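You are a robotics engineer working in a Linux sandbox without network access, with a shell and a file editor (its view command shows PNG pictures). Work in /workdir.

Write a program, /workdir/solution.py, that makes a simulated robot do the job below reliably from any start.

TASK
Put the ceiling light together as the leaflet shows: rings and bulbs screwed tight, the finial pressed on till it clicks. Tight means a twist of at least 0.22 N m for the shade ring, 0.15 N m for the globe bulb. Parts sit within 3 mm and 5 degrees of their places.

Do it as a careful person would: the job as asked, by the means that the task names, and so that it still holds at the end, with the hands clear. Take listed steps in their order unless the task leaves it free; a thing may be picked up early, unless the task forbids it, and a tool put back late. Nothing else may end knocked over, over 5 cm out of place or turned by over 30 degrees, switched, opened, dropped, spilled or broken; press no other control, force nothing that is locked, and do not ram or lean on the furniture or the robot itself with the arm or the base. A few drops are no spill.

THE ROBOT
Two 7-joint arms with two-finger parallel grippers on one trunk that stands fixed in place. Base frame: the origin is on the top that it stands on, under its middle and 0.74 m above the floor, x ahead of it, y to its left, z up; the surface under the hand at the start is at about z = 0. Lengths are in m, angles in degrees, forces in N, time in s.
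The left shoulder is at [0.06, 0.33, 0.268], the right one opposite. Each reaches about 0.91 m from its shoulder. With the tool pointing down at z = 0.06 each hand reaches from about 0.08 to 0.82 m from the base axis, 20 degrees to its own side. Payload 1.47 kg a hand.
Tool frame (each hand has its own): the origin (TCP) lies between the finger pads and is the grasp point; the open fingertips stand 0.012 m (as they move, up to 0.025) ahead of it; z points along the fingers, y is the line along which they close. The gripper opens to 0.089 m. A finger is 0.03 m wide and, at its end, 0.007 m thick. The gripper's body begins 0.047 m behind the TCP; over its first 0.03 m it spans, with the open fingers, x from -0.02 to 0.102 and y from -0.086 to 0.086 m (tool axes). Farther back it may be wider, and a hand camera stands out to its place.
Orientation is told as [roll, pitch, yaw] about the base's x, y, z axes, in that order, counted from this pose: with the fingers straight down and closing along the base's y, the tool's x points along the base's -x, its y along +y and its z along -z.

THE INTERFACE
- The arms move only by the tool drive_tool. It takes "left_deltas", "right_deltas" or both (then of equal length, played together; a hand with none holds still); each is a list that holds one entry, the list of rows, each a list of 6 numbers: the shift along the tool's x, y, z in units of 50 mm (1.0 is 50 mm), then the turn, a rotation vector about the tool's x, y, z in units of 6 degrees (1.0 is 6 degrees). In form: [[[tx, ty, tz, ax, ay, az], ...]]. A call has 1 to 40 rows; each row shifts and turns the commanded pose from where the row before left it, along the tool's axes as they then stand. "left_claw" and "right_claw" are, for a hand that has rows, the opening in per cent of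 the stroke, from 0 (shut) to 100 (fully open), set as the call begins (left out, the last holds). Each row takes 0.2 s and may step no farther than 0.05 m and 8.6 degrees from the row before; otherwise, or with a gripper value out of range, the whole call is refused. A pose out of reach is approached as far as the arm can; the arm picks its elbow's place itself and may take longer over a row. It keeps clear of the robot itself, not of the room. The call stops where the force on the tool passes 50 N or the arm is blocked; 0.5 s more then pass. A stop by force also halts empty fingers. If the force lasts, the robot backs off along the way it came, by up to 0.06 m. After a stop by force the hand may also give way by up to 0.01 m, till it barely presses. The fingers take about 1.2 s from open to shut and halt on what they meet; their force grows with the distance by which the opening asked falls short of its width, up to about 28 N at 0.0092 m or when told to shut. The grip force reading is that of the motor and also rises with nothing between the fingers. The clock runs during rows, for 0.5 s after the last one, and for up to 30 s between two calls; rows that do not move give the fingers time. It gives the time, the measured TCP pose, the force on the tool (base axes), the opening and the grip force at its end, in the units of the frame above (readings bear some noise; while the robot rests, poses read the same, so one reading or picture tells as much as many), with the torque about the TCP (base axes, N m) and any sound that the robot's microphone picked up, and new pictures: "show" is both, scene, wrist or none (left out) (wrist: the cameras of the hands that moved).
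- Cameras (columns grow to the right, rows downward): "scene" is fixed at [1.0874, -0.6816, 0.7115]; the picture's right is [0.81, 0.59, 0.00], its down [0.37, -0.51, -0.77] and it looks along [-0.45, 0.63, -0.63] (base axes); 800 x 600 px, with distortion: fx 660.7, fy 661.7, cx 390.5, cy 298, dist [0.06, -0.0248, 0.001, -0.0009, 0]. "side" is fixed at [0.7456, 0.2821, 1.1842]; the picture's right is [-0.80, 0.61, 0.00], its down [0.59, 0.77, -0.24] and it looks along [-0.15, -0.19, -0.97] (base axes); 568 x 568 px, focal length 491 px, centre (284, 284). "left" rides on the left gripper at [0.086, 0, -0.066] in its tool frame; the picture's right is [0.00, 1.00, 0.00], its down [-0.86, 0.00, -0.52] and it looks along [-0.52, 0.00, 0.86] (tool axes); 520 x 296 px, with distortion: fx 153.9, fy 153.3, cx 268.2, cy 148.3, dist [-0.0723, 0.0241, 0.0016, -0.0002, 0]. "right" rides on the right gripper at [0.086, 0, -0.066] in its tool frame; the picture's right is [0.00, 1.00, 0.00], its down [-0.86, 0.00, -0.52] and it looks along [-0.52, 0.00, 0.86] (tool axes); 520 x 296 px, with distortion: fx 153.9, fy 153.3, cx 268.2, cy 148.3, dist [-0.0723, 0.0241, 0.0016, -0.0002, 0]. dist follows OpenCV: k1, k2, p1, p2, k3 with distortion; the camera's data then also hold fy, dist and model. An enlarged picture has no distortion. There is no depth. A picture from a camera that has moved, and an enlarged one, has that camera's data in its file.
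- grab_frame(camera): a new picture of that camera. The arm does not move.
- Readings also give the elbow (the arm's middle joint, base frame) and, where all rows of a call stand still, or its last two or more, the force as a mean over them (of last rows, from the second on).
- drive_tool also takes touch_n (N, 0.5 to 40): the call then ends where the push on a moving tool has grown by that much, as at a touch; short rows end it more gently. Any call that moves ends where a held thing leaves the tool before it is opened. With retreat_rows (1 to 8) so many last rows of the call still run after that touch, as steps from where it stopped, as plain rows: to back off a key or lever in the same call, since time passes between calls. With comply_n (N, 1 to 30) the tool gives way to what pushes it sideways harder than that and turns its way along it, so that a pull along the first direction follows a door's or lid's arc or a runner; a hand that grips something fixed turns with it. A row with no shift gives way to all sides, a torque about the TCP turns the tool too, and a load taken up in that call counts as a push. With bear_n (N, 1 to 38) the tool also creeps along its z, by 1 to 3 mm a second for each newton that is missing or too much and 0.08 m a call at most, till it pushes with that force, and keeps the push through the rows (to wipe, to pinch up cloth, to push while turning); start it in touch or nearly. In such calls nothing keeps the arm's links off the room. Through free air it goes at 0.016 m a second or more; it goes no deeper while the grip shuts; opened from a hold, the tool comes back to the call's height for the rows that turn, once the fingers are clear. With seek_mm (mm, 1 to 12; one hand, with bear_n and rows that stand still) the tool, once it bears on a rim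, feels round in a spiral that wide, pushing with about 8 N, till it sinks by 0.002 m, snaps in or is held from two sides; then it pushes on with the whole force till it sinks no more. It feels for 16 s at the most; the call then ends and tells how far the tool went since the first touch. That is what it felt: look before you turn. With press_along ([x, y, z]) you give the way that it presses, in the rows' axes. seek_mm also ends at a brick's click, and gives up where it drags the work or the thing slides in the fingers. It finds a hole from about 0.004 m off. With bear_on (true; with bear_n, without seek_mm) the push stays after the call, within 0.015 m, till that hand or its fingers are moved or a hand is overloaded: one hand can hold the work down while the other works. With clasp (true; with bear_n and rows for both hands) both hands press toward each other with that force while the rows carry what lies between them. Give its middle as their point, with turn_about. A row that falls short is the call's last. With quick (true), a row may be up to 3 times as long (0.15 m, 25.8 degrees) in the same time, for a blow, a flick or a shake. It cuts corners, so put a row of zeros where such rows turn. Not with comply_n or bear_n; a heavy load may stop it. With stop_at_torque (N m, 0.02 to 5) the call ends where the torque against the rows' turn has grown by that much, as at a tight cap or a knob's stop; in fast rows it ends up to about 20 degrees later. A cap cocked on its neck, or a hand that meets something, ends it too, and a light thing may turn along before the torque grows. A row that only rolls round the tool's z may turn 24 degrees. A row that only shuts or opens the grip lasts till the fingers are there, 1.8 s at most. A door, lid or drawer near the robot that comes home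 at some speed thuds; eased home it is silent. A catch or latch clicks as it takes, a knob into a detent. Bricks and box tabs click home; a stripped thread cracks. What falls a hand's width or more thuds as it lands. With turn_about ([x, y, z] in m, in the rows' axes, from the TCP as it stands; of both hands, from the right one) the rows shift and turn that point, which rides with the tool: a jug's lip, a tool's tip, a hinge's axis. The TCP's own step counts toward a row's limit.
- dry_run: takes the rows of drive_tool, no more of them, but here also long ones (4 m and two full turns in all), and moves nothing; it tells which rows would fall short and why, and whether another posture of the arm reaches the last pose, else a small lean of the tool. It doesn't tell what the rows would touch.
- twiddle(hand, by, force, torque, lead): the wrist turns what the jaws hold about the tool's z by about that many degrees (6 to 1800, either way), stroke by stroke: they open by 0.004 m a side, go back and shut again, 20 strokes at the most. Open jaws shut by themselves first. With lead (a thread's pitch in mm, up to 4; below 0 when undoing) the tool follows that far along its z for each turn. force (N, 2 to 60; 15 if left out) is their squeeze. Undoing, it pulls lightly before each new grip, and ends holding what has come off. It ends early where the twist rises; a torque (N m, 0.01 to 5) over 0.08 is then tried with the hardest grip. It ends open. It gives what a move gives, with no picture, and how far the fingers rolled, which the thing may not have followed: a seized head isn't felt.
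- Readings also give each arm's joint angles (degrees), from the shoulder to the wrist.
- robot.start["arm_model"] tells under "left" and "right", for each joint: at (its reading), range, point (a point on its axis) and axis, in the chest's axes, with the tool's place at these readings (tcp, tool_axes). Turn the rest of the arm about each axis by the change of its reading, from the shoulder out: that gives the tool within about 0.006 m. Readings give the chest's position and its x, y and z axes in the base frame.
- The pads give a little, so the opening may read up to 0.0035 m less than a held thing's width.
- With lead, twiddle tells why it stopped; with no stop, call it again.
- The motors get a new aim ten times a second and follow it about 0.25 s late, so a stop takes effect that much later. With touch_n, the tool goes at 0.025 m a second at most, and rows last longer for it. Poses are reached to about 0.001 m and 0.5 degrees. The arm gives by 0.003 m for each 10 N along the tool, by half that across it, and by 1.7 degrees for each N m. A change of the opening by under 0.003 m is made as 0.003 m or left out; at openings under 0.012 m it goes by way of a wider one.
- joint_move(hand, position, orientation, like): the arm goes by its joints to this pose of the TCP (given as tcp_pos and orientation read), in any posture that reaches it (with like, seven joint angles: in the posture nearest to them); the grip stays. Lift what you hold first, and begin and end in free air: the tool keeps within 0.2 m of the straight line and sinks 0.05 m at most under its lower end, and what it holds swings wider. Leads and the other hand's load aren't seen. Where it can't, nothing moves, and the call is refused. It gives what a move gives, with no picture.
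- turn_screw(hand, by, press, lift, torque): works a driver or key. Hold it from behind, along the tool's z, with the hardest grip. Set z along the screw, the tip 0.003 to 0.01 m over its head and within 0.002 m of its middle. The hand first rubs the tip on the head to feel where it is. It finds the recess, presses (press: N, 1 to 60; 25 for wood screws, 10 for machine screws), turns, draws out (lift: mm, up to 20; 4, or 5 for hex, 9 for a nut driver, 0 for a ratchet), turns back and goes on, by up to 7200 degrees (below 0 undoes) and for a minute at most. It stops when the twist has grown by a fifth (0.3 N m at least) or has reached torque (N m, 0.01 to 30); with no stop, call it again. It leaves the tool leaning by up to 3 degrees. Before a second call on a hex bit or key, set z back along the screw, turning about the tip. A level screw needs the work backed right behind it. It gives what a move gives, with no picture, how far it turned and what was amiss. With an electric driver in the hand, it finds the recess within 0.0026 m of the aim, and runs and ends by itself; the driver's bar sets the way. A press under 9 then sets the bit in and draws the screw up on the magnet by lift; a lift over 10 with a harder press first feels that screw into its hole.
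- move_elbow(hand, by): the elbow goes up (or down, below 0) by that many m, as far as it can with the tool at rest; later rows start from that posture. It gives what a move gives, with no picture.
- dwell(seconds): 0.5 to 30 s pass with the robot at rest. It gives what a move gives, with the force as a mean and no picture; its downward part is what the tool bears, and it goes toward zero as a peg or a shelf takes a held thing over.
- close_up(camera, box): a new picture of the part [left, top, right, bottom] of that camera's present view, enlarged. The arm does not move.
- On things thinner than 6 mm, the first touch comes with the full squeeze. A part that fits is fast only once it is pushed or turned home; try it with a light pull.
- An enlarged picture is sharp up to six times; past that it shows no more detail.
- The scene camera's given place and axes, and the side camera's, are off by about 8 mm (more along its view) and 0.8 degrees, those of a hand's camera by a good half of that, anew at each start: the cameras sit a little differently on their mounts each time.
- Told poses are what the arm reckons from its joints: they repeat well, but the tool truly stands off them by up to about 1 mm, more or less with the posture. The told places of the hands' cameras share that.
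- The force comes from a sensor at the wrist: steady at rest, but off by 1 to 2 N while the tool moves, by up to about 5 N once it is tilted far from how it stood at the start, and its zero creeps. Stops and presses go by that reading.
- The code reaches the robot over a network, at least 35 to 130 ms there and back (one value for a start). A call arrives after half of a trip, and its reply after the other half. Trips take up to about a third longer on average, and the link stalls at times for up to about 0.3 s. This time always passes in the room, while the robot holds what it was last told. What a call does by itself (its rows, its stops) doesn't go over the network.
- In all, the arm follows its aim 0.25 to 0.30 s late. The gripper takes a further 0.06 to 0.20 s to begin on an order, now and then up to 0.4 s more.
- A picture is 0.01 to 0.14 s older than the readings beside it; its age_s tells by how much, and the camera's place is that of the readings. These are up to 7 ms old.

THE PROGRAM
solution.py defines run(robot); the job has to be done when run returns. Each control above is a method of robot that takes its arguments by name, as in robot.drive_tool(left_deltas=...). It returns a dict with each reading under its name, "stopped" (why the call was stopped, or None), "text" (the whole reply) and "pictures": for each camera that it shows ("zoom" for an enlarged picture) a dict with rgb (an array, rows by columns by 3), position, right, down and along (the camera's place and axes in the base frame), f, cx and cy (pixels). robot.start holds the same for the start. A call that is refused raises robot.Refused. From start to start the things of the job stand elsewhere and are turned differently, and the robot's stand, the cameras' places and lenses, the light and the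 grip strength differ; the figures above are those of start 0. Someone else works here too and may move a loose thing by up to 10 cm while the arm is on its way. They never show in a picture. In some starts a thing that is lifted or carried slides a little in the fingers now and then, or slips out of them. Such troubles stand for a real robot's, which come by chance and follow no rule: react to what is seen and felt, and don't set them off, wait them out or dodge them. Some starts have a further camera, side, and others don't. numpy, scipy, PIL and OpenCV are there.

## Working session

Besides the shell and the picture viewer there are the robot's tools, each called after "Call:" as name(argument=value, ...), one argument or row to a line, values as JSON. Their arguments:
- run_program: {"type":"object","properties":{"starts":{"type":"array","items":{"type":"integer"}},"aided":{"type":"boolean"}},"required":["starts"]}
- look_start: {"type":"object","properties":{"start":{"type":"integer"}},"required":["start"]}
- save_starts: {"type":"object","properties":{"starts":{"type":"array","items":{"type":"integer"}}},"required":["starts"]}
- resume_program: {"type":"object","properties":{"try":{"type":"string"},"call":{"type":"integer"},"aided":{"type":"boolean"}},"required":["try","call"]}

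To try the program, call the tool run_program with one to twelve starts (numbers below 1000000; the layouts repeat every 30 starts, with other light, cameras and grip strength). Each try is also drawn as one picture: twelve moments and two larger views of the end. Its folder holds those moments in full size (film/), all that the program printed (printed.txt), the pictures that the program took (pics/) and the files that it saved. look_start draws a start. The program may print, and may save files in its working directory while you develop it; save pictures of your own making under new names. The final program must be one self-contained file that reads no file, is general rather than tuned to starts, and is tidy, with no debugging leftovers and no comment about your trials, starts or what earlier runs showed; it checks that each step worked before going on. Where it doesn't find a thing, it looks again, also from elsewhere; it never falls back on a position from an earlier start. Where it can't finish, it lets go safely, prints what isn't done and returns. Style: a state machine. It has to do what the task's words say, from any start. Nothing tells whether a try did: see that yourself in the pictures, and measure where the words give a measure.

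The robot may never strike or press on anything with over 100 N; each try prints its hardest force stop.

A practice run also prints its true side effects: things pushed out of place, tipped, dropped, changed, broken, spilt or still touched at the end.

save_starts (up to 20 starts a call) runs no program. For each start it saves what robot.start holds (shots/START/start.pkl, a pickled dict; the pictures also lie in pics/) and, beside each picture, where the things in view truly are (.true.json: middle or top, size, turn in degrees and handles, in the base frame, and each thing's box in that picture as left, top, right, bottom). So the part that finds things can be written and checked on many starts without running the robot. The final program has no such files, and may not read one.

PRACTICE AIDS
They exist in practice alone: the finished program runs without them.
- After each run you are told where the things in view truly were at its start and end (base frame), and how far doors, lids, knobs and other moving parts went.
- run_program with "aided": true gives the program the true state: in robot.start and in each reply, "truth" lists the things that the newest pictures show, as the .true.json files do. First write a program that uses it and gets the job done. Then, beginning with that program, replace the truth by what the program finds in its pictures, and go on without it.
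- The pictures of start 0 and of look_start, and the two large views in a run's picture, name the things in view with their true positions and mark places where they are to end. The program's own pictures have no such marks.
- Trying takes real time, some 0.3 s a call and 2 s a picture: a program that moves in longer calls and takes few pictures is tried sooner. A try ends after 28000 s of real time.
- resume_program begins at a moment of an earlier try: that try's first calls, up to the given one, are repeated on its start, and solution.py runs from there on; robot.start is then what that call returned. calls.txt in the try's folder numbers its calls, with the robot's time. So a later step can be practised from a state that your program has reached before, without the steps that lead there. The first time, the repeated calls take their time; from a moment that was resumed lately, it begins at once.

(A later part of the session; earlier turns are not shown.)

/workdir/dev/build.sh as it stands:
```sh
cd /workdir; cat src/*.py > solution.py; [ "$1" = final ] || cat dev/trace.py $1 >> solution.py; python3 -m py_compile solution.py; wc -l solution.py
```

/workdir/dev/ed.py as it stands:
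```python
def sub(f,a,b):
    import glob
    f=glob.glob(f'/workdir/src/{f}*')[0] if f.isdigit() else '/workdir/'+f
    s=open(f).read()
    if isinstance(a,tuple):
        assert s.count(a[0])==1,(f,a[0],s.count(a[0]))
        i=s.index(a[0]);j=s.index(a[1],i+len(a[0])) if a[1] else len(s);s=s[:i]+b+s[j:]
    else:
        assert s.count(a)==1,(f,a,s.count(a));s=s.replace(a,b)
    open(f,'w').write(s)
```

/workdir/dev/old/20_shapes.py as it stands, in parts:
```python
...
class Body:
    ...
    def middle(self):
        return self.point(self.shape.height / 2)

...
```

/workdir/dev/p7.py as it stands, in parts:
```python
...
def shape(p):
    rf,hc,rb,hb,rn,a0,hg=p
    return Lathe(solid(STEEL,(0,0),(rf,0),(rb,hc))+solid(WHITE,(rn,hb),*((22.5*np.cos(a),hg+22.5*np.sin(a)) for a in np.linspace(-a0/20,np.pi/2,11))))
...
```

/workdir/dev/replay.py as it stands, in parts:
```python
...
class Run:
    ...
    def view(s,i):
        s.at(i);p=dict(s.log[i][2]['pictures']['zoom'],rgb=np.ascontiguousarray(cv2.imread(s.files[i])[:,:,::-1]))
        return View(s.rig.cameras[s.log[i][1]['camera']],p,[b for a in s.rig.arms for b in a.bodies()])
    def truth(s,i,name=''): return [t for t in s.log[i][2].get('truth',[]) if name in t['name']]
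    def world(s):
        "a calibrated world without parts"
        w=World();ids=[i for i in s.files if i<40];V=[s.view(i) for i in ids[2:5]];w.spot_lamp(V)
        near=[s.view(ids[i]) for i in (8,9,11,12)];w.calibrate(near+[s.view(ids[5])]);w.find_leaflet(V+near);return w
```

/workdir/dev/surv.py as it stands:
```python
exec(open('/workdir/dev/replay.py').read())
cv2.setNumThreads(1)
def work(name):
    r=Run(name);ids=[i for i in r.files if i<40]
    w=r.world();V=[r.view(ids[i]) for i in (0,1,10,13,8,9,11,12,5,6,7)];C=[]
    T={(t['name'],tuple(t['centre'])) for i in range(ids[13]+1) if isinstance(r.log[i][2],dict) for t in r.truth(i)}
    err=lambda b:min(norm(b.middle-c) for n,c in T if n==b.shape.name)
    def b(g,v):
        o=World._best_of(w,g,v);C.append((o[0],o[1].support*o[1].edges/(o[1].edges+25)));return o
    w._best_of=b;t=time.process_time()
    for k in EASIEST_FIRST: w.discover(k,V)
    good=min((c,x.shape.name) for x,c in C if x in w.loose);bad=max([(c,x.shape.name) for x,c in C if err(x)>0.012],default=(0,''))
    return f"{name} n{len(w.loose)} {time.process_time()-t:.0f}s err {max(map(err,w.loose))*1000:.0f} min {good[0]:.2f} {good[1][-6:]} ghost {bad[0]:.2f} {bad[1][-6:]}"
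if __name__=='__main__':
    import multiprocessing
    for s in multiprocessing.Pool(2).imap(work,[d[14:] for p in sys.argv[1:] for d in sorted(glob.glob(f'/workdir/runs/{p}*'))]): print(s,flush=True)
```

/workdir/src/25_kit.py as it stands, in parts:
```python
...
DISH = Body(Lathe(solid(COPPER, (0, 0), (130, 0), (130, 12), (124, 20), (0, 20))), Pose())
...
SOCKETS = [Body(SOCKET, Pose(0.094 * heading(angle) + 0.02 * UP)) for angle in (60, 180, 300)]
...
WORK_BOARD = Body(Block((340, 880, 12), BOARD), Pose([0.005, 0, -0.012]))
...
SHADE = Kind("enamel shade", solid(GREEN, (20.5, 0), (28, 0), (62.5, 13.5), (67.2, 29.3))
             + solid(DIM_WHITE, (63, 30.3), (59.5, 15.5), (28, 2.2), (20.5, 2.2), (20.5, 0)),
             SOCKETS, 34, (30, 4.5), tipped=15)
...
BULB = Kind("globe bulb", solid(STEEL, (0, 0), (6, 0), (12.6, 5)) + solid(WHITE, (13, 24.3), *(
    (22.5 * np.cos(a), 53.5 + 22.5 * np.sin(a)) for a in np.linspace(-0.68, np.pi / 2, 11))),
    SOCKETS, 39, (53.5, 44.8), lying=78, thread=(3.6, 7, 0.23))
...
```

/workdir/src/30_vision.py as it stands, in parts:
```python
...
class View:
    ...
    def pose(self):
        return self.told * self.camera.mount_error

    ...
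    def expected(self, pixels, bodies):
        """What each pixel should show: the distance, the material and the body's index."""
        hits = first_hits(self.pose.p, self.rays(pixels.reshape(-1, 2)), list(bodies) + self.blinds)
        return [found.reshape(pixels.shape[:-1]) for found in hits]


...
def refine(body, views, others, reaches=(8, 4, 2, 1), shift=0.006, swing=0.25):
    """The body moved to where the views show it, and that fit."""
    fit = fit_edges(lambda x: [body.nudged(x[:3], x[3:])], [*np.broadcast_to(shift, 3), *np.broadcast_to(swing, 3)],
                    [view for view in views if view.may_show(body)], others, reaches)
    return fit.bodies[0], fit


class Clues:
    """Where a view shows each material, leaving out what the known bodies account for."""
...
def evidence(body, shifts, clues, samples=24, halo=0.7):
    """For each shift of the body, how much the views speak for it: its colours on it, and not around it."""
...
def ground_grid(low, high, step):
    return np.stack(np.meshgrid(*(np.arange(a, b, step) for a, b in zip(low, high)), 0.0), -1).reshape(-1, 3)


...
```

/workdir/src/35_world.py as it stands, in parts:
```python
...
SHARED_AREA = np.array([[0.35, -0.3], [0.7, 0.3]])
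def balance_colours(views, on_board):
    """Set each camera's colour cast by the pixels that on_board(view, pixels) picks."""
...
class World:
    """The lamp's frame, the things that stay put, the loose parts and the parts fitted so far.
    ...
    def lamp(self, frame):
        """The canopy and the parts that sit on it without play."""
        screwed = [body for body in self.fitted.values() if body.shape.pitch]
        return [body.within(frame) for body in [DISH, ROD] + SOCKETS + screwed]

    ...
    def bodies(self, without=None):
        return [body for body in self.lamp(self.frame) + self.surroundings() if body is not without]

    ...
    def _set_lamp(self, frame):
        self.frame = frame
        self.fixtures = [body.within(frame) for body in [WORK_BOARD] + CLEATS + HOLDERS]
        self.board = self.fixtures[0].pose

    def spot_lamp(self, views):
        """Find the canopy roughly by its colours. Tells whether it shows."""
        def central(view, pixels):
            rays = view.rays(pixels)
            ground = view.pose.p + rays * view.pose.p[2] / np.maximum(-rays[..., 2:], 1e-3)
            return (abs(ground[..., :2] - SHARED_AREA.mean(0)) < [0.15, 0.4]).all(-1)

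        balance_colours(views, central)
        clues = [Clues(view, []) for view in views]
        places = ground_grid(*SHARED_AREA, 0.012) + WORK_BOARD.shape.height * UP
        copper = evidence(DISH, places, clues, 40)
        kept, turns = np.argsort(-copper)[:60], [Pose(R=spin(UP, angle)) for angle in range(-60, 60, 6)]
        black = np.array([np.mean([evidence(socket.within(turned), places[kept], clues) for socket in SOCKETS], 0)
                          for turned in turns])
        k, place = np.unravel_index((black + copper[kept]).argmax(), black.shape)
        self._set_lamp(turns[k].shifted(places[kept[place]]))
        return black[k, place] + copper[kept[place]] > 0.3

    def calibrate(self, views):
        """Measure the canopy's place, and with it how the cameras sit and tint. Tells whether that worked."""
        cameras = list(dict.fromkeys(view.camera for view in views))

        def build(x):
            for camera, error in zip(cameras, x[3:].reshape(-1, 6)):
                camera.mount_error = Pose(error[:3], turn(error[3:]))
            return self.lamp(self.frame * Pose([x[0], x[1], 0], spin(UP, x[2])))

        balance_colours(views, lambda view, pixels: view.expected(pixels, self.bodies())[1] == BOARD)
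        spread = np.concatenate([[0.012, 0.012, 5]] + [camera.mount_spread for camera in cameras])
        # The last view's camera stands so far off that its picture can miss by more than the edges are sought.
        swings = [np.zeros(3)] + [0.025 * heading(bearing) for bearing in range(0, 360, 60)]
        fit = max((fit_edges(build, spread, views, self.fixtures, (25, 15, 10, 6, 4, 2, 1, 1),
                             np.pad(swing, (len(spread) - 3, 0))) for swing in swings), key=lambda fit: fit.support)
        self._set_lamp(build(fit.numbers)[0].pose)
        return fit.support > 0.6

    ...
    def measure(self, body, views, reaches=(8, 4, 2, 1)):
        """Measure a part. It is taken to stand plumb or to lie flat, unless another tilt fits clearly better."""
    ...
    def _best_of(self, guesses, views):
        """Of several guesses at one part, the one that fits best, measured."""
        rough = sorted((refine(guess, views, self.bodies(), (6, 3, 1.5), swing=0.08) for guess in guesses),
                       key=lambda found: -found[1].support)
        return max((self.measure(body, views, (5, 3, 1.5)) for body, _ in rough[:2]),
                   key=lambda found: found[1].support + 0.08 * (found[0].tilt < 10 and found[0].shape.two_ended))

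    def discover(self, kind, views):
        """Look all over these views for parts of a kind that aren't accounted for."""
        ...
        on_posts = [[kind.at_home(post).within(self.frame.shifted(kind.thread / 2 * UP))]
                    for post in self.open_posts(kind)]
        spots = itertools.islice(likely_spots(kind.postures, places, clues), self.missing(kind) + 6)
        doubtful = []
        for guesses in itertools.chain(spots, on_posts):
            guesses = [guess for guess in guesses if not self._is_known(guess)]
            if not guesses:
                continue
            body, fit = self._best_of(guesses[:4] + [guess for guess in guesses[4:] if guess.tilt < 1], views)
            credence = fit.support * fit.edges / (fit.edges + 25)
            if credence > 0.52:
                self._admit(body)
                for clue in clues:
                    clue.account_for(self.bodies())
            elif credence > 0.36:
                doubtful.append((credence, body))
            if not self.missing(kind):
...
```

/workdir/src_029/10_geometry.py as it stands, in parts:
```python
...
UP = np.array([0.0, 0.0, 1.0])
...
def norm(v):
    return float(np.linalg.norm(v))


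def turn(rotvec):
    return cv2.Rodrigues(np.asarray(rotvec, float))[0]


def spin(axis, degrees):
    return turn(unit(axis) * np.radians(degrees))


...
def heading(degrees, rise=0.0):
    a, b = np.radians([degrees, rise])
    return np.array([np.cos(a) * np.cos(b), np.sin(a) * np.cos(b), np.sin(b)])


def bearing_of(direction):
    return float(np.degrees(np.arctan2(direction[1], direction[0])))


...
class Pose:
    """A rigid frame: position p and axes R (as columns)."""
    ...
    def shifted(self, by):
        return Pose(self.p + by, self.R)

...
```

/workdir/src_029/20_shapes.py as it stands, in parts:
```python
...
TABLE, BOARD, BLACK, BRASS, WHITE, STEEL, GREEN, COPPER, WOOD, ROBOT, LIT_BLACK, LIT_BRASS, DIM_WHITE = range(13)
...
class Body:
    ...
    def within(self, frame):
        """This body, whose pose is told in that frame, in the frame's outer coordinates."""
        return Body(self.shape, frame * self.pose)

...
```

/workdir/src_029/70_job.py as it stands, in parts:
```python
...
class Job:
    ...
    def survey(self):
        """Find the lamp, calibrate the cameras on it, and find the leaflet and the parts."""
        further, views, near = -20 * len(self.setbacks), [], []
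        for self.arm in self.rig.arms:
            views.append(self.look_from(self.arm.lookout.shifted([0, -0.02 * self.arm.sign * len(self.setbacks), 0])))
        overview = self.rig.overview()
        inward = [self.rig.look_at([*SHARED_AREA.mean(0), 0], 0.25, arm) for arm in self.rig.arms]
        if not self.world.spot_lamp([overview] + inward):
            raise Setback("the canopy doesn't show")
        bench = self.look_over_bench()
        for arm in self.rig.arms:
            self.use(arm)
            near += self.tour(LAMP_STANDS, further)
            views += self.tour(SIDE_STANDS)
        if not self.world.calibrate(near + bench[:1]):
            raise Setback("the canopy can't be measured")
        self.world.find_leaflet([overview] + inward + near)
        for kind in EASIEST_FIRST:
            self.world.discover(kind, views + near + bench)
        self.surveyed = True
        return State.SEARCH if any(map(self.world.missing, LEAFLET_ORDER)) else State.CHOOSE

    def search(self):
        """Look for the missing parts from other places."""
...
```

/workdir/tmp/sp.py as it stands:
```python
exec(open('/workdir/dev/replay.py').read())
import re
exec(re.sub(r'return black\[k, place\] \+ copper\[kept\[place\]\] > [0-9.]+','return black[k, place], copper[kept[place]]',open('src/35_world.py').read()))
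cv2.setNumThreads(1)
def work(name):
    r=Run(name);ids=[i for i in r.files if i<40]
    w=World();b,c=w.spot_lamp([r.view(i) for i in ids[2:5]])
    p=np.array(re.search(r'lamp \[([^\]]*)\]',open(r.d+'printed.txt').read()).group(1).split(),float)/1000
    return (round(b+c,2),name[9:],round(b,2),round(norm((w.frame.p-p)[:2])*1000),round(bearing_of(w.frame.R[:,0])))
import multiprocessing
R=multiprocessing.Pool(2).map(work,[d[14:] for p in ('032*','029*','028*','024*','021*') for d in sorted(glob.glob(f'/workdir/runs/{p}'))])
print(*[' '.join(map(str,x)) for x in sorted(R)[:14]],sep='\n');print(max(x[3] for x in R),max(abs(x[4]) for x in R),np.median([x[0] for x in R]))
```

View /workdir/tmp/a.png

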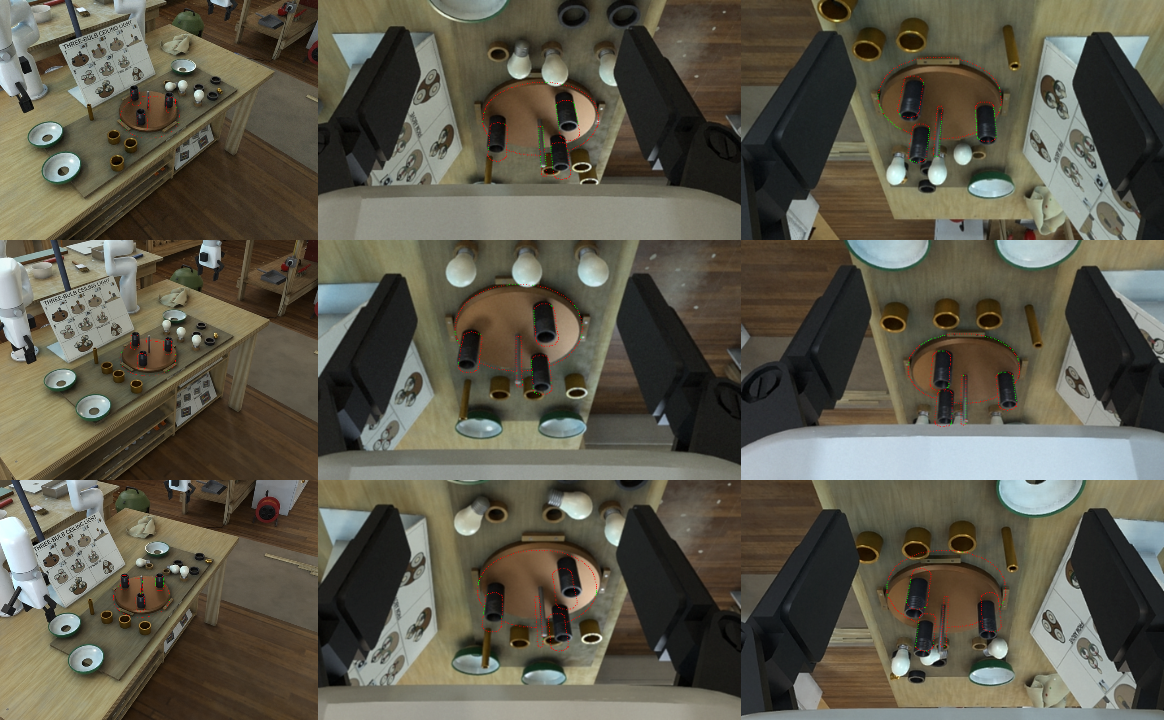

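```bash
cd /workdir && cat > tmp/e.py <<'E'
exec(open('dev/ed.py').read())
sub('35',('        balance_colours(views, central)\n','        return black[k, place]'),'''        places = ground_grid(*SHARED_AREA, 0.012) + WORK_BOARD.shape.height * UP
        turns = [Pose(R=spin(UP, angle)) for angle in range(-60, 60, 6)]
        for on_board in (central, self._shows_board):
            balance_colours(views, on_board)
            clues = [Clues(view, []) for view in views]
            copper = evidence(DISH, places, clues, 40)
            kept = np.argsort(-copper)[:60]
            black = np.mean([[evidence(socket.within(turned), places[kept], clues) for socket in SOCKETS]
                             for turned in turns], axis=1)
            k, place = np.unravel_index((black + copper[kept]).argmax(), black.shape)
            self._set_lamp(turns[k].shifted(places[kept[place]]))
''')
sub('35','''    def spot_lamp(self, views):''','''    def _shows_board(self, view, pixels):
        return view.expected(pixels, self.bodies())[1] == BOARD

    def spot_lamp(self, views):''')
sub('35','balance_colours(views, lambda view, pixels: view.expected(pixels, self.bodies())[1] == BOARD)','balance_colours(views, self._shows_board)')
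E
python tmp/e.py; grep -n "def _shows_board" -A48 src/35_world.py; export OMP_NUM_THREADS=1; python tmp/sp.py 2>&1 | tail -20
```

```text
66:    def _shows_board(self, view, pixels):
67-        return view.expected(pixels, self.bodies())[1] == BOARD
68-
69-    def spot_lamp(self, views):
70-        """Find the canopy roughly by its colours. Tells whether it shows."""
71-        def central(view, pixels):
72-            rays = view.rays(pixels)
73-            ground = view.pose.p + rays * view.pose.p[2] / np.maximum(-rays[..., 2:], 1e-3)
74-            return (abs(ground[..., :2] - SHARED_AREA.mean(0)) < [0.15, 0.4]).all(-1)
75-
76-        places = ground_grid(*SHARED_AREA, 0.012) + WORK_BOARD.shape.height * UP
77-        turns = [Pose(R=spin(UP, angle)) for angle in range(-60, 60, 6)]
78-        for on_board in (central, self._shows_board):
79-            balance_colours(views, on_board)
80-            clues = [Clues(view, []) for view in views]
81-            copper = evidence(DISH, places, clues, 40)
82-            kept = np.argsort(-copper)[:60]
83-            black = np.mean([[evidence(socket.within(turned), places[kept], clues) for socket in SOCKETS]
84-                             for turned in turns], axis=1)
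85-            k, place = np.unravel_index((black + copper[kept]).argmax(), black.shape)
86-            self._set_lamp(turns[k].shifted(places[kept[place]]))
87-        return black[k, place] + copper[kept[place]] > 0.3
88-
89-    def calibrate(self, views):
90-        """Measure the canopy's place, and with it how the cameras sit and tint. Tells whether that worked."""
91-        cameras = list(dict.fromkeys(view.camera for view in views))
92-
93-        def build(x):
94-            for camera, error in zip(cameras, x[3:].reshape(-1, 6)):
95-                camera.mount_error = Pose(error[:3], turn(error[3:]))
96-            return self.lamp(self.frame * Pose([x[0], x[1], 0], spin(UP, x[2])))
97-
98-        balance_colours(views, self._shows_board)
99-        spread = np.concatenate([[0.012, 0.012, 5]] + [camera.mount_spread for camera in cameras])
100-        # The last view's camera stands so far off that its picture can miss by more than the edges are sought.
101-        swings = [np.zeros(3)] + [0.025 * heading(bearing) for bearing in range(0, 360, 60)]
102-        fit = max((fit_edges(build, spread, views, self.fixtures, (25, 15, 10, 6, 4, 2, 1, 1),
103-                             np.pad(swing, (len(spread) - 3, 0))) for swing in swings), key=lambda fit: fit.support)
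104-        self._set_lamp(build(fit.numbers)[0].pose)
105-        return fit.support > 0.6
106-
107-    def find_leaflet(self, views):
108-        clues = [Clues(view, self.lamp(self.frame) + self.fixtures) for view in views]
109-        places = ground_grid((0.15, -0.3), (0.45, 0.3), 0.012)
110-        guesses = [LEAFLET.within(Pose(R=spin(UP, angle))) for angle in range(-30, 31, 5)]
111-        scores = np.array([evidence(guess, places, clues, 200, halo=0) for guess in guesses])
112-        k, place = np.unravel_index(scores.argmax(), scores.shape)
113-        guess = guesses[k].within(Pose(places[place]))
114-        slides = np.outer(np.linspace(-0.16, 0.16, 9), guess.pose.R[:, 1])
1.17 23 0.6 9 0
1.23 22 0.74 16 0
1.24 37 0.49 42 -6
1.25 70 0.51 10 0
1.29 10 0.56 7 0
1.32 61 0.51 16 0
1.35 44 0.39 7 0
1.36 38 0.39 7 0
1.39 21 0.52 18 0
1.4 26 0.74 19 0
1.4 44 0.42 7 6
1.43 10 0.6 7 0
1.44 25 0.52 6 0
1.44 67 0.72 7 0
42 6 1.65
```

```bash
cd /workdir && cat > tmp/e.py <<'E'
exec(open('dev/ed.py').read())
sub('35',('    def spot_lamp(self, views):\n','    def find_leaflet'),'''    def _place_lamp(self, views, on_board):
        """Put the canopy where the colours suit it best. Tells whether they suit it well."""
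        balance_colours(views, on_board)
        clues = [Clues(view, []) for view in views]
        places = ground_grid(*SHARED_AREA, 0.012) + WORK_BOARD.shape.height * UP
        copper = evidence(DISH, places, clues, 40)
        kept, turns = np.argsort(-copper)[:60], [Pose(R=spin(UP, angle)) for angle in range(-60, 60, 6)]
        black = np.array([np.mean([evidence(socket.within(turned), places[kept], clues) for socket in SOCKETS], 0)
                          for turned in turns])
        k, place = np.unravel_index((black + copper[kept]).argmax(), black.shape)
        self._set_lamp(turns[k].shifted(places[kept[place]]))
        return black[k, place] + copper[kept[place]] > 0.3

    def spot_lamp(self, views):
        """Find the canopy roughly, at first with a mere guess at where the board lies. Tells whether it shows."""
        def central(view, pixels):
            rays = view.rays(pixels)
            ground = view.pose.p + rays * view.pose.p[2] / np.maximum(-rays[..., 2:], 1e-3)
            return (abs(ground[..., :2] - SHARED_AREA.mean(0)) < [0.15, 0.4]).all(-1)

        self._place_lamp(views, central)
        return self._place_lamp(views, self._shows_board)

    def calibrate(self, near, far):
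        """Measure the canopy's place, and with it how the cameras sit and tint. Tells whether that worked."""
        views = near + [far]
        cameras = list(dict.fromkeys(view.camera for view in views))

        def build(x):
            for camera, error in zip(cameras, x[3:].reshape(-1, 6)):
                camera.mount_error = Pose(error[:3], turn(error[3:]))
            return self.lamp(self.frame * Pose([x[0], x[1], 0], spin(UP, x[2])))

        self._place_lamp(near, self._shows_board)
        balance_colours(views, self._shows_board)
        spread = np.concatenate([[0.012, 0.012, 5]] + [camera.mount_spread for camera in cameras])
        # The far view can be off by more than the edges are sought, so its camera is tried at several aims.
        swings = [np.zeros(3)] + [0.025 * heading(bearing) for bearing in range(0, 360, 60)]
        fit = max((fit_edges(build, spread, views, self.fixtures, (25, 15, 10, 6, 4, 2, 1, 1),
                             np.pad(swing, (len(spread) - 3, 0))) for swing in swings), key=lambda fit: fit.support)
        self._set_lamp(build(fit.numbers)[0].pose)
        return fit.support > 0.6

''')
sub('70','self.world.calibrate(near + bench[:1])','self.world.calibrate(near, bench[0])')
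E
python tmp/e.py; grep -n "calibrate" dev/*.py | cut -c1-160; sed -i 's/w.calibrate(near+\[s.view(ids\[5\])\])/w.calibrate(near,s.view(ids[5]))/' dev/replay.py
cat > tmp/sp2.py <<'E'
exec(open('/workdir/dev/replay.py').read())
import re
cv2.setNumThreads(1)
raw=fit_edges;S=[];P=[]
def fit_edges(*a,**k):
    f=raw(*a,**k)
    if len(f.numbers)>15: S.append(f.support)
    return f
pl=World._place_lamp
def g(s,*a):
    o=pl(s,*a);P.append(s.frame.p);return o
World._place_lamp=g;World.find_leaflet=lambda *a:0
def work(name):
    r=Run(name);S.clear();w=r.world()
    p=np.array(re.search(r'lamp \[([^\]]*)\]',open(r.d+'printed.txt').read()).group(1).split(),float)/1000
    return name[9:],round(norm((P[-1]-p)[:2])*1000),round(norm((w.frame.p-p)[:2])*1000,1),round(max(S),2),int(sum(s>max(S)-.02 for s in S))
import multiprocessing
R=multiprocessing.Pool(2).map(work,[d[14:] for p in ('032*','029*','028*','024*','021*') for d in sorted(glob.glob(f'/workdir/runs/{p}')) if not d.endswith('032_start22')])
for k,sg in ((1,-1),(2,-1),(3,1),(4,1)): print([' '.join(map(str,x)) for x in sorted(R,key=lambda x:sg*x[k])[:5]])
E
export OMP_NUM_THREADS=1; python tmp/sp2.py 2>&1 | tail
```

```text
dev/link4.py:4:    w=World();V=[r.view(i) for i in (7,8,9)];w.spot_lamp(V);near=[r.view(i) for i in (15,18,25,28)];w.calibrate(near+[r.view(10)]);w.find_leaflet
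dev/p5.py:13:    ok2=w.calibrate([vs[i] for i in (3,6,9,11,14)])
dev/p6.py:6:    w.spot_lamp([vs[i] for i in (3,7,12)]);w.calibrate([vs[i] for i in (3,6,9,11,14)])
dev/p7.py:9:    w.spot_lamp([vs[i] for i in (3,7,12)]);w.calibrate([vs[i] for i in (3,6,9,11,14)])
dev/replay.py:17:        "a calibrated world without parts"
dev/replay.py:19:        near=[s.view(ids[i]) for i in (8,9,11,12)];w.calibrate(near+[s.view(ids[5])]);w.find_leaflet(V+near);return w
['23 11 0.0 0.9 3', '6 11 0.1 0.91 7', '28 10 0.1 0.91 7', '43 10 0.0 0.89 5', '49 10 0.2 0.89 3']
['21 8 0.2 0.91 2', '41 8 0.2 0.91 3', '49 10 0.2 0.89 3', '37 7 0.2 0.9 4', '12 8 0.2 0.91 3']
['44 8 0.1 0.88 4', '13 4 0.1 0.88 4', '24 7 0.0 0.89 6', '27 8 0.1 0.89 6', '43 10 0.0 0.89 5']
['65 7 0.1 0.9 1', '21 8 0.2 0.91 2', '25 6 0.1 0.91 2', '23 11 0.0 0.9 3', '41 8 0.2 0.91 3']
```

```bash
cd /workdir; export OMP_NUM_THREADS=1; mv runs/032_start22 tmp/032_start22; timeout 570 python dev/surv.py 032 028 029 2>&1 | tail -34 | cut -c1-90; mv tmp/032_start22 runs/
```

```text
032_start20 n14 32s err 22 min 0.51 e bulb ghost 0.51 e bulb
032_start21 n14 26s err 2 min 0.47 finial ghost 0.07 finial
032_start23 n14 24s err 1 min 0.51 finial ghost 0.07 finial
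032_start24 n14 24s err 2 min 0.46 finial ghost 0.08 finial
032_start25 n14 25s err 3 min 0.54 finial ghost 0.00 
032_start26 n14 26s err 4 min 0.59 finial ghost 0.00 
032_start27 n14 24s err 2 min 0.55 finial ghost 0.00 
032_start28 n14 26s err 4 min 0.49 finial ghost 0.10 finial
032_start29 n14 24s err 2 min 0.47 finial ghost 0.08 finial
028_start12 n14 25s err 3 min 0.51 finial ghost 0.19 finial
028_start30 n14 24s err 2 min 0.49 finial ghost 0.10 finial
028_start34 n14 24s err 2 min 0.45 finial ghost 0.11 finial
028_start36 n14 27s err 2 min 0.56 finial ghost 0.49 e bulb
028_start43 n14 26s err 3 min 0.50 finial ghost 0.19 finial
028_start44 n14 26s err 2 min 0.58 finial ghost 0.26 e bulb
028_start45 n14 24s err 2 min 0.58 finial ghost 0.00 
028_start46 n14 24s err 3 min 0.43 finial ghost 0.08 finial
028_start48 n14 26s err 3 min 0.58 finial ghost 0.00 
028_start6 n14 23s err 2 min 0.53 finial ghost 0.00 
028_start65 n14 24s err 2 min 0.67 finial ghost 0.19 m tube
028_start68 n14 26s err 3 min 0.55 finial ghost 0.54 e bulb
029_start41 n14 27s err 4 min 0.54 finial ghost 0.28 m tube
029_start43 n14 24s err 3 min 0.52 finial ghost 0.07 finial
029_start44 n14 24s err 2 min 0.56 finial ghost 0.00 
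029_start47 n14 24s err 2 min 0.59 finial ghost 0.00 
029_start49 n14 24s err 4 min 0.56 finial ghost 0.00 
029_start61 n14 25s err 3 min 0.54 finial ghost 0.00 
029_start62 n14 25s err 2 min 0.56 finial ghost 0.00 
029_start63 n14 26s err 3 min 0.43 finial ghost 0.39 finial
029_start66 n14 26s err 2 min 0.54 finial ghost 0.43 e bulb
```

```bash
cd /workdir && wc -l runs/030_start2*/calls.txt; sed -n 100,108p runs/030_start20/calls.txt | cut -c1-220
```

```text
   727 runs/030_start20/calls.txt
   602 runs/030_start21/calls.txt
   568 runs/030_start22/calls.txt
   573 runs/030_start23/calls.txt
   597 runs/030_start24/calls.txt
   868 runs/030_start25/calls.txt
   609 runs/030_start26/calls.txt
   604 runs/030_start27/calls.txt
   574 runs/030_start28/calls.txt
   582 runs/030_start29/calls.txt
  6304 total
100 166.9 s drive_tool
101 167.0 s close_up
102 167.1 s close_up
103 167.3 s close_up
104 174.0 s joint_move
105 175.3 s drive_tool
106 175.4 s close_up
107 175.5 s close_up
108 175.6 s close_up
```

View /workdir/runs/030_start20/film.png

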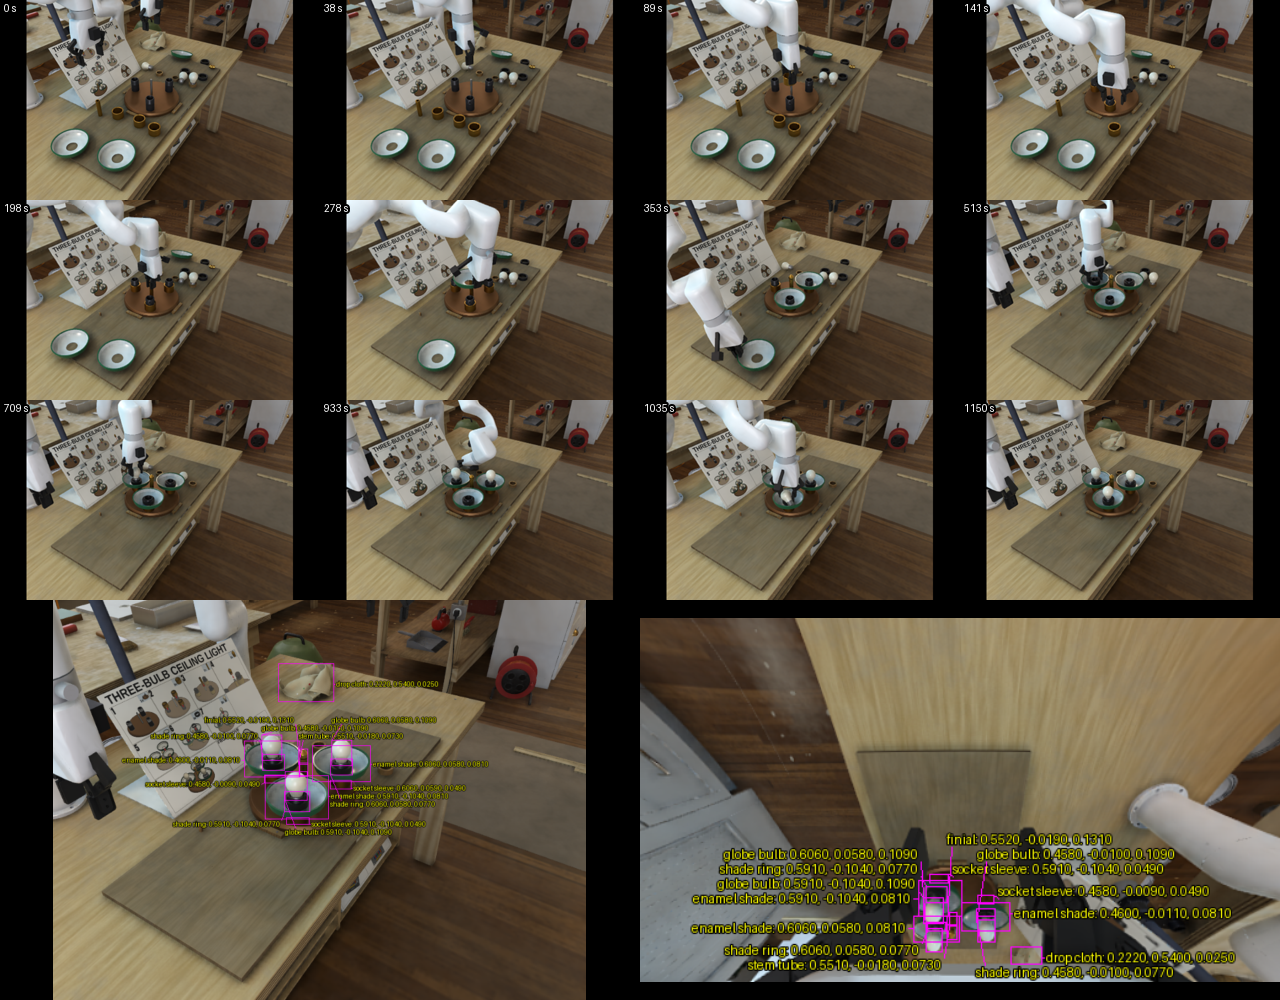

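```bash
cd /workdir; cat > tmp/v.py <<'E'
exec(open('/workdir/dev/replay.py').read())
r=Run('032_start20');ids=[i for i in r.files if i<40]
w=r.world();V=[r.view(ids[i]) for i in (0,1,10,13,8,9,11,12,5,6,7)]
T=[t for t in r.truth(0,'bulb')];print([(t['centre'],t['tilt']) for t in T])
def b(g,v):
    o=World._best_of(w,g,v);print([(np.round(x.middle*1000),round(x.tilt),round(bearing_of(x.pose.axis))) for x in g[:2]],'->',np.round(o[0].middle*1000),round(o[0].tilt),round(bearing_of(o[0].pose.axis)),round(o[1].support,2),o[1].edges);return o
w.discover(SHADE,V);w._best_of=b;w.discover(BULB,V)
E
OMP_NUM_THREADS=1 python tmp/v.py | head -6
```

```text
[([0.665, 0.185, 0.05], 0), ([0.6, 0.196, 0.031], 78), ([0.371, 0.209, 0.023], 96)]
[(array([665., 185.,  50.]), 0, 53), (array([673., 212.,  31.]), 78, -120)] -> [666. 186.  50.] 0 63 0.94 463
[(array([341., 211.,  19.]), 78, 0), (array([356., 227.,  19.]), 78, -90)] -> [354. 222.  22.] 74 -74 0.54 407
[(array([604., 196.,  31.]), 78, 90), (array([596., 227.,  31.]), 78, -90)] -> [601. 197.  31.] 78 102 0.84 475
[(array([ 236., -227.,   19.]), 78, 0), (array([ 236., -215.,   19.]), 78, -30)] -> [ 233. -221.   19.] 78 11 0.38 105
[(array([ 227., -227.,   19.]), 78, 0), (array([ 231., -219.,   19.]), 78, -30)] -> [ 221. -222.   19.] 78 10 0.39 105
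```

```bash
cd /workdir && cat > tmp/v.py <<'E'
exec(open('/workdir/dev/replay.py').read())
r=Run('032_start20');ids=[i for i in r.files if i<40]
w=r.world();V=[r.view(ids[i]) for i in (0,1,10,13,8,9,11,12,5,6,7)]
w.discover(SHADE,V)
ls=likely_spots;G=[]
def likely_spots(*a):
    for g in ls(*a): G.append(g);yield g
w.discover(BULB,V);B=[b for b in w.loose if b.shape is BULB and b.middle[0]<.4];w.loose.remove(B[0])
for g in G[1]:
    b,f=refine(g,V,w.bodies(),(6,3,1.5),swing=0.08);c,h=w.measure(b,V,(5,3,1.5))
    print(np.round(g.middle*1000),round(g.tilt),round(bearing_of(g.pose.axis)),round(f.support,2),'->',np.round(c.middle*1000),round(c.tilt),round(bearing_of(c.pose.axis)),round(h.support,2))
E
OMP_NUM_THREADS=1 python tmp/v.py
```

```text
[341. 211.  19.] 78 0 0.43 -> [340. 214.  19.] 78 -15 0.45
[356. 227.  19.] 78 -90 0.46 -> [354. 222.  22.] 74 -74 0.54
[348. 196.  19.] 78 60 0.37 -> [344. 200.  19.] 78 42 0.42
[368. 219.  19.] 78 -150 0.57 -> [370. 214.  31.] 78 -157 0.09
[348. 223.  19.] 78 -60 0.61 -> [348. 224.  19.] 78 -62 0.55
[345. 203.  19.] 78 30 0.45 -> [343. 201.  19.] 78 38 0.43
[341. 219.  19.] 78 -30 0.55 -> [342. 219.  19.] 78 -33 0.53
[364. 223.  19.] 78 -120 0.47 -> [361. 224.  19.] 78 -114 0.45
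[364. 215.  19.] 78 180 0.81 -> [370. 210.  24.] 96 175 0.8
[352. 200.  19.] 78 90 0.39 -> [356. 195.  19.] 78 95 0.39
[368. 203.  19.] 78 150 0.5 -> [368. 204.  31.] 78 153 0.13
[360. 203.  19.] 78 120 0.37 -> [363. 196.  21.] 78 117 0.37
[375. 192.  38.] 0 53 0.15 -> [369. 203.  30.] 0 -66 0.18
```

```bash
cd /workdir && cat > tmp/e.py <<'E'
exec(open('dev/ed.py').read())
sub('35','self._best_of(guesses[:4] + [guess for guess in guesses[4:] if guess.tilt < 1], views)','self._best_of(guesses, views)')
E
python tmp/e.py; export OMP_NUM_THREADS=1; sed -i "s/for d in sorted(glob.glob(f'\/workdir\/runs\/{p}\*'))\]/for d in sorted(glob.glob(f'\/workdir\/runs\/{p}*')) if '032_start22' not in d]/" dev/surv.py; python dev/surv.py 032 028 029 > tmp/surv.txt 2>&1; cut -c1-80 tmp/surv.txt
```

```text
Still running in the background as job /tmp/bash_jobs.1000/e0711f261c72 (pid 12036).
```

```bash
cd /workdir; for i in $(seq 110); do [ -f /tmp/bash_jobs.1000/e0711f261c72/rc ] && break; sleep 5; done; cut -c1-80 tmp/surv.txt | sed 's/_start/_/'
```

```text
032_20 n14 30s err 3 min 0.52 finial ghost 0.00 
032_21 n14 30s err 2 min 0.47 finial ghost 0.07 finial
032_23 n14 28s err 1 min 0.51 finial ghost 0.07 finial
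032_24 n14 29s err 2 min 0.46 finial ghost 0.08 finial
032_25 n14 29s err 3 min 0.54 finial ghost 0.00 
032_26 n14 31s err 4 min 0.59 finial ghost 0.00 
032_27 n14 28s err 2 min 0.55 finial ghost 0.00 
032_28 n14 28s err 4 min 0.49 finial ghost 0.10 finial
032_29 n14 29s err 2 min 0.47 finial ghost 0.08 finial
028_12 n14 29s err 3 min 0.51 finial ghost 0.23 finial
028_30 n14 32s err 2 min 0.49 finial ghost 0.10 finial
028_34 n14 29s err 2 min 0.45 finial ghost 0.11 finial
028_36 n14 31s err 2 min 0.56 finial ghost 0.49 e bulb
028_43 n14 28s err 3 min 0.50 finial ghost 0.19 finial
028_44 n14 29s err 2 min 0.58 finial ghost 0.26 e bulb
028_45 n14 27s err 2 min 0.58 finial ghost 0.00 
028_46 n14 27s err 3 min 0.43 finial ghost 0.08 finial
028_48 n14 27s err 3 min 0.58 finial ghost 0.00 
028_6 n14 29s err 2 min 0.53 finial ghost 0.00 
028_65 n14 31s err 2 min 0.67 finial ghost 0.19 m tube
028_68 n14 33s err 3 min 0.55 finial ghost 0.54 e bulb
029_41 n14 34s err 4 min 0.54 finial ghost 0.28 m tube
029_43 n14 29s err 3 min 0.52 finial ghost 0.07 finial
029_44 n14 28s err 2 min 0.56 finial ghost 0.00 
029_47 n14 28s err 2 min 0.59 finial ghost 0.00 
029_49 n14 27s err 4 min 0.56 finial ghost 0.00 
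029_61 n14 29s err 3 min 0.54 finial ghost 0.00 
029_62 n14 30s err 2 min 0.56 finial ghost 0.00 
029_63 n14 32s err 3 min 0.44 finial ghost 0.39 finial
029_66 n14 31s err 2 min 0.54 finial ghost 0.43 e bulb
029_67 n14 30s err 3 min 0.46 finial ghost 0.17 finial
029_69 n14 28s err 2 min 0.45 finial ghost 0.23 finial
029_70 n14 30s err 2 min 0.61  shade ghost 0.00 
```

```bash
cd /workdir; export OMP_NUM_THREADS=1; sh dev/build.sh final; (timeout 500 python dev/fake.py 1 2>&1 | tail -3 | cut -c1-200) & (timeout 500 python dev/fake.py 2 2>&1 | tail -3| cut -c1-200); wait; awk 'length>120' solution.py | wc -l; python -m pyflakes solution.py 2>&1 | head -3
```

```text
1866 solution.py
 [740s #567] finish
The light is put together.
cpu 231.627968427 pictures 209
 [741s #565] finish
The light is put together.
cpu 300.037004837 pictures 210
0
python3.13: No module named pyflakes
```

```bash
cd /workdir; head -32 src/10_geometry.py; cat src/50_rig.py
```

```text
"""Puts the ceiling light together in the leaflet's order: sleeves, stem tube, finial, shades, rings, bulbs.

The lamp and the parts are found by fitting their shapes to the pictures. A state machine (Job, at the end)
takes one part after the other, sets it onto its post, fastens it by feel and looks whether it sits right.
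"""
import collections
import enum
import functools
import itertools

import cv2
import numpy as np
from scipy.linalg import block_diag
from scipy.ndimage import gaussian_filter1d
from scipy.spatial import cKDTree
from scipy.spatial.transform import Rotation

MM = 0.001
UP = np.array([0.0, 0.0, 1.0])


class Setback(Exception):
    """A step did not go as it should."""


# ---------------------------------------------------------------- geometry

def unit(v):
    v = np.asarray(v, float)
    return v / (np.linalg.norm(v, axis=-1, keepdims=True) + 1e-12)


class Arm:
    """One arm. aim is its commanded pose, from which drive_tool counts its rows."""

    def __init__(self, rig, side):
        self.rig, self.side, self.sign = rig, side, 1 if side == "left" else -1
        self.model = Kinematics(rig.readings["arm_model"][side], np.array(rig.readings["chest position"]))
        self.camera_mount = self.pose.inverse() * camera_pose(rig.readings["pictures"][side])
        self.aim = self.pose
        self.lookout = Pose([0.5, 0.48 * self.sign, 0.3], tool_axes(270 * self.sign))

    def reading(self, name):
        return np.array(self.rig.readings[f"{self.side}_{name}"], float)

    @property
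    def pose(self):
        return Pose(self.reading("tcp_pos"), tool_axes(*self.reading("orientation")[::-1]))

    @property
    def joints(self):
        return self.reading("joint angles")

    @property
    def width(self):
        return float(np.clip(self.reading("grip_width"), 0, FULL_OPENING))

    def _play(self, rows, goal, opening=None, **options):
        """Play rows of shifts (m) and turns (degrees) that lead to goal. Gives the reason for a stop, if any."""
        if opening is not None:
            options[f"{self.side}_claw"] = float(np.clip(100 * opening / FULL_OPENING, 0, 100))
        rows, stopped = (np.array(rows) / np.repeat([0.05, 6.0], 3)).tolist(), None
        while rows and not stopped:
            stopped = self.rig.call("drive_tool", **{f"{self.side}_deltas": [rows[:40]]}, **options)["stopped"]
            rows = rows[40:]
        self._note_aim(goal, stopped or "bear_n" in options)
        return stopped

    def _note_aim(self, goal, astray):
        there = norm(self.pose.p - goal.p) < 0.0012 and self.pose.degrees_to(goal) < 0.8
        self.aim = goal if there and not astray else self.pose

    def follow(self, legs, rest=0, **options):
        """Go in straight lines; each leg is a pose and the length of its rows."""
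        rows, start = [], self.aim
        for goal, step in legs:
            count = int(max(norm(goal.p - start.p) / step, start.degrees_to(goal) / 8)) + 1
            poses = [start.toward(goal, k / count) for k in range(count + 1)]
            moves = [before.inverse() * after for before, after in zip(poses, poses[1:])]
            rows += [[*move.p, *np.degrees(rotvec_of(move.R))] for move in moves]
            start = goal
        return self._play(rows + [[0.0] * 6] * rest, start, **options)

    def move(self, goal, step=0.03, **options):
        """Go straight to a pose through free air and come to rest there."""
        for _ in range(3):
            stopped = self.follow([(goal, step)], rest=1, **options)
            if stopped:
                raise Setback(stopped)
            if self.aim is goal:
                return
        if norm(self.pose.p - goal.p) > 0.003:
            raise Setback("the hand fell short of its pose")

    def hold(self, rows=1, **options):
        return self._play([[0.0] * 6] * rows, self.aim, **options)

    def push(self, by, rows=1):
        """Shift the commanded pose by this much, wherever the hand is held up."""
        return self._play([[*(self.pose.R.T @ by / rows), 0, 0, 0]] * rows, self.aim)

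    def twist(self, degrees, about=Pose(), step=23.0, rest=0, **options):
        """Turn about the z axis of a frame that rides with the tool."""
        count = int(abs(degrees) / (step if about.axis[2] == 1 else min(step, 8.4))) + 1
        rows = [[0, 0, 0, *(about.axis * degrees / count)]] * count + [[0.0] * 6] * rest
        if about.p.any():
            options["turn_about"] = about.p.tolist()
        return self._play(rows, self.aim * Pose().turned(spin(about.axis, degrees), about.p), **options)

    def fly(self, joints, goal=None, splits=4):
        """Go by the joints to this posture. A wide swing with a load may be refused: then go in shorter legs."""
        goal = goal or self.model.forward(joints)[0]
        orientation = Rotation.from_matrix(goal.R @ TOOL_DOWN).as_euler("xyz", degrees=True)
        try:
            stopped = self.rig.call("joint_move", hand=self.side, position=goal.p.tolist(),
                                    orientation=orientation.tolist(), like=joints.tolist())["stopped"]
        except self.rig.robot.Refused:
            if not splits:
                raise
            self.fly((self.joints + joints) / 2, None, splits - 1)
            self.fly(joints, goal, splits - 1)
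            return
        self._note_aim(goal, stopped)
        if stopped:
            raise Setback(stopped)

    def holds(self, thing):
        return max(thing.width - 0.005, 0.0015) < self.width < thing.width + 0.004

    def bodies(self):
        return [piece.within(self.pose) for piece in hand_boxes(self.width)] + self.model.limbs(self.joints)


class Rig:
    """The robot, with its latest readings and the sounds that it has heard."""

    def __init__(self, robot):
        self.robot, self.readings, self.sounds = robot, robot.start, []
        pictures = robot.start["pictures"]
        self.cameras = {name: Camera(name, pictures[name]) for name in ("left", "right", "scene")}
        self.scene_pose = camera_pose(pictures["scene"])
        self.arms = [Arm(self, side) for side in ("left", "right")]

    def call(self, control, **arguments):
        reply = getattr(self.robot, control)(**arguments)
        if "left_tcp_pos" in reply:
            self.readings = reply
        self.sounds += [line for line in reply["text"].splitlines() if line.startswith("heard")]
        return reply

    def heard(self, *words):
        return any(word in sound for word in words for sound in self.sounds)

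    def _view(self, camera, corners):
        picture = self.call("close_up", camera=camera.name, box=[int(k) for k in np.ravel(corners)])["pictures"]["zoom"]
        return View(camera, picture, [body for arm in self.arms for body in arm.bodies()])

    def overview(self):
        return self._view(self.cameras["scene"], [(0, 0), self.cameras["scene"].size])

    def look_down(self, arm):
        """A wide view of what lies ahead of a hand's fingers."""
        camera = self.cameras[arm.side]
        return self._view(camera, camera.size * [(0.2, 0), (0.82, 0.62)])

    def look_at(self, point, radius, arm=None):
        """An enlarged view of a ball of space, from that arm's hand or else from the scene camera."""
        camera = self.cameras[arm.side if arm else "scene"]
        local = (arm.pose * arm.camera_mount if arm else self.scene_pose).inward(point)
        local = local + radius * np.concatenate([np.eye(3)[:2], -np.eye(3)[:2]]) @ aligning(UP, local).T
        flat = np.clip(local / np.maximum(local[:, 2:], 0.01), [-1.6, -1, 1], [1.6, 1, 1])
        pixels = cv2.projectPoints(flat, np.zeros(3), np.zeros(3), camera.matrix, camera.distortion)[0][:, 0]
        low = np.clip(pixels.min(0), 0, camera.size - 40)
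        return self._view(camera, [low, np.clip(pixels.max(0), low + 40, camera.size)])
```

```bash
cd /workdir; sh dev/build.sh final; rm -rf src_033; cp -r src src_033; grep -c "development trace" solution.py
```

```text
1866 solution.py
0
```

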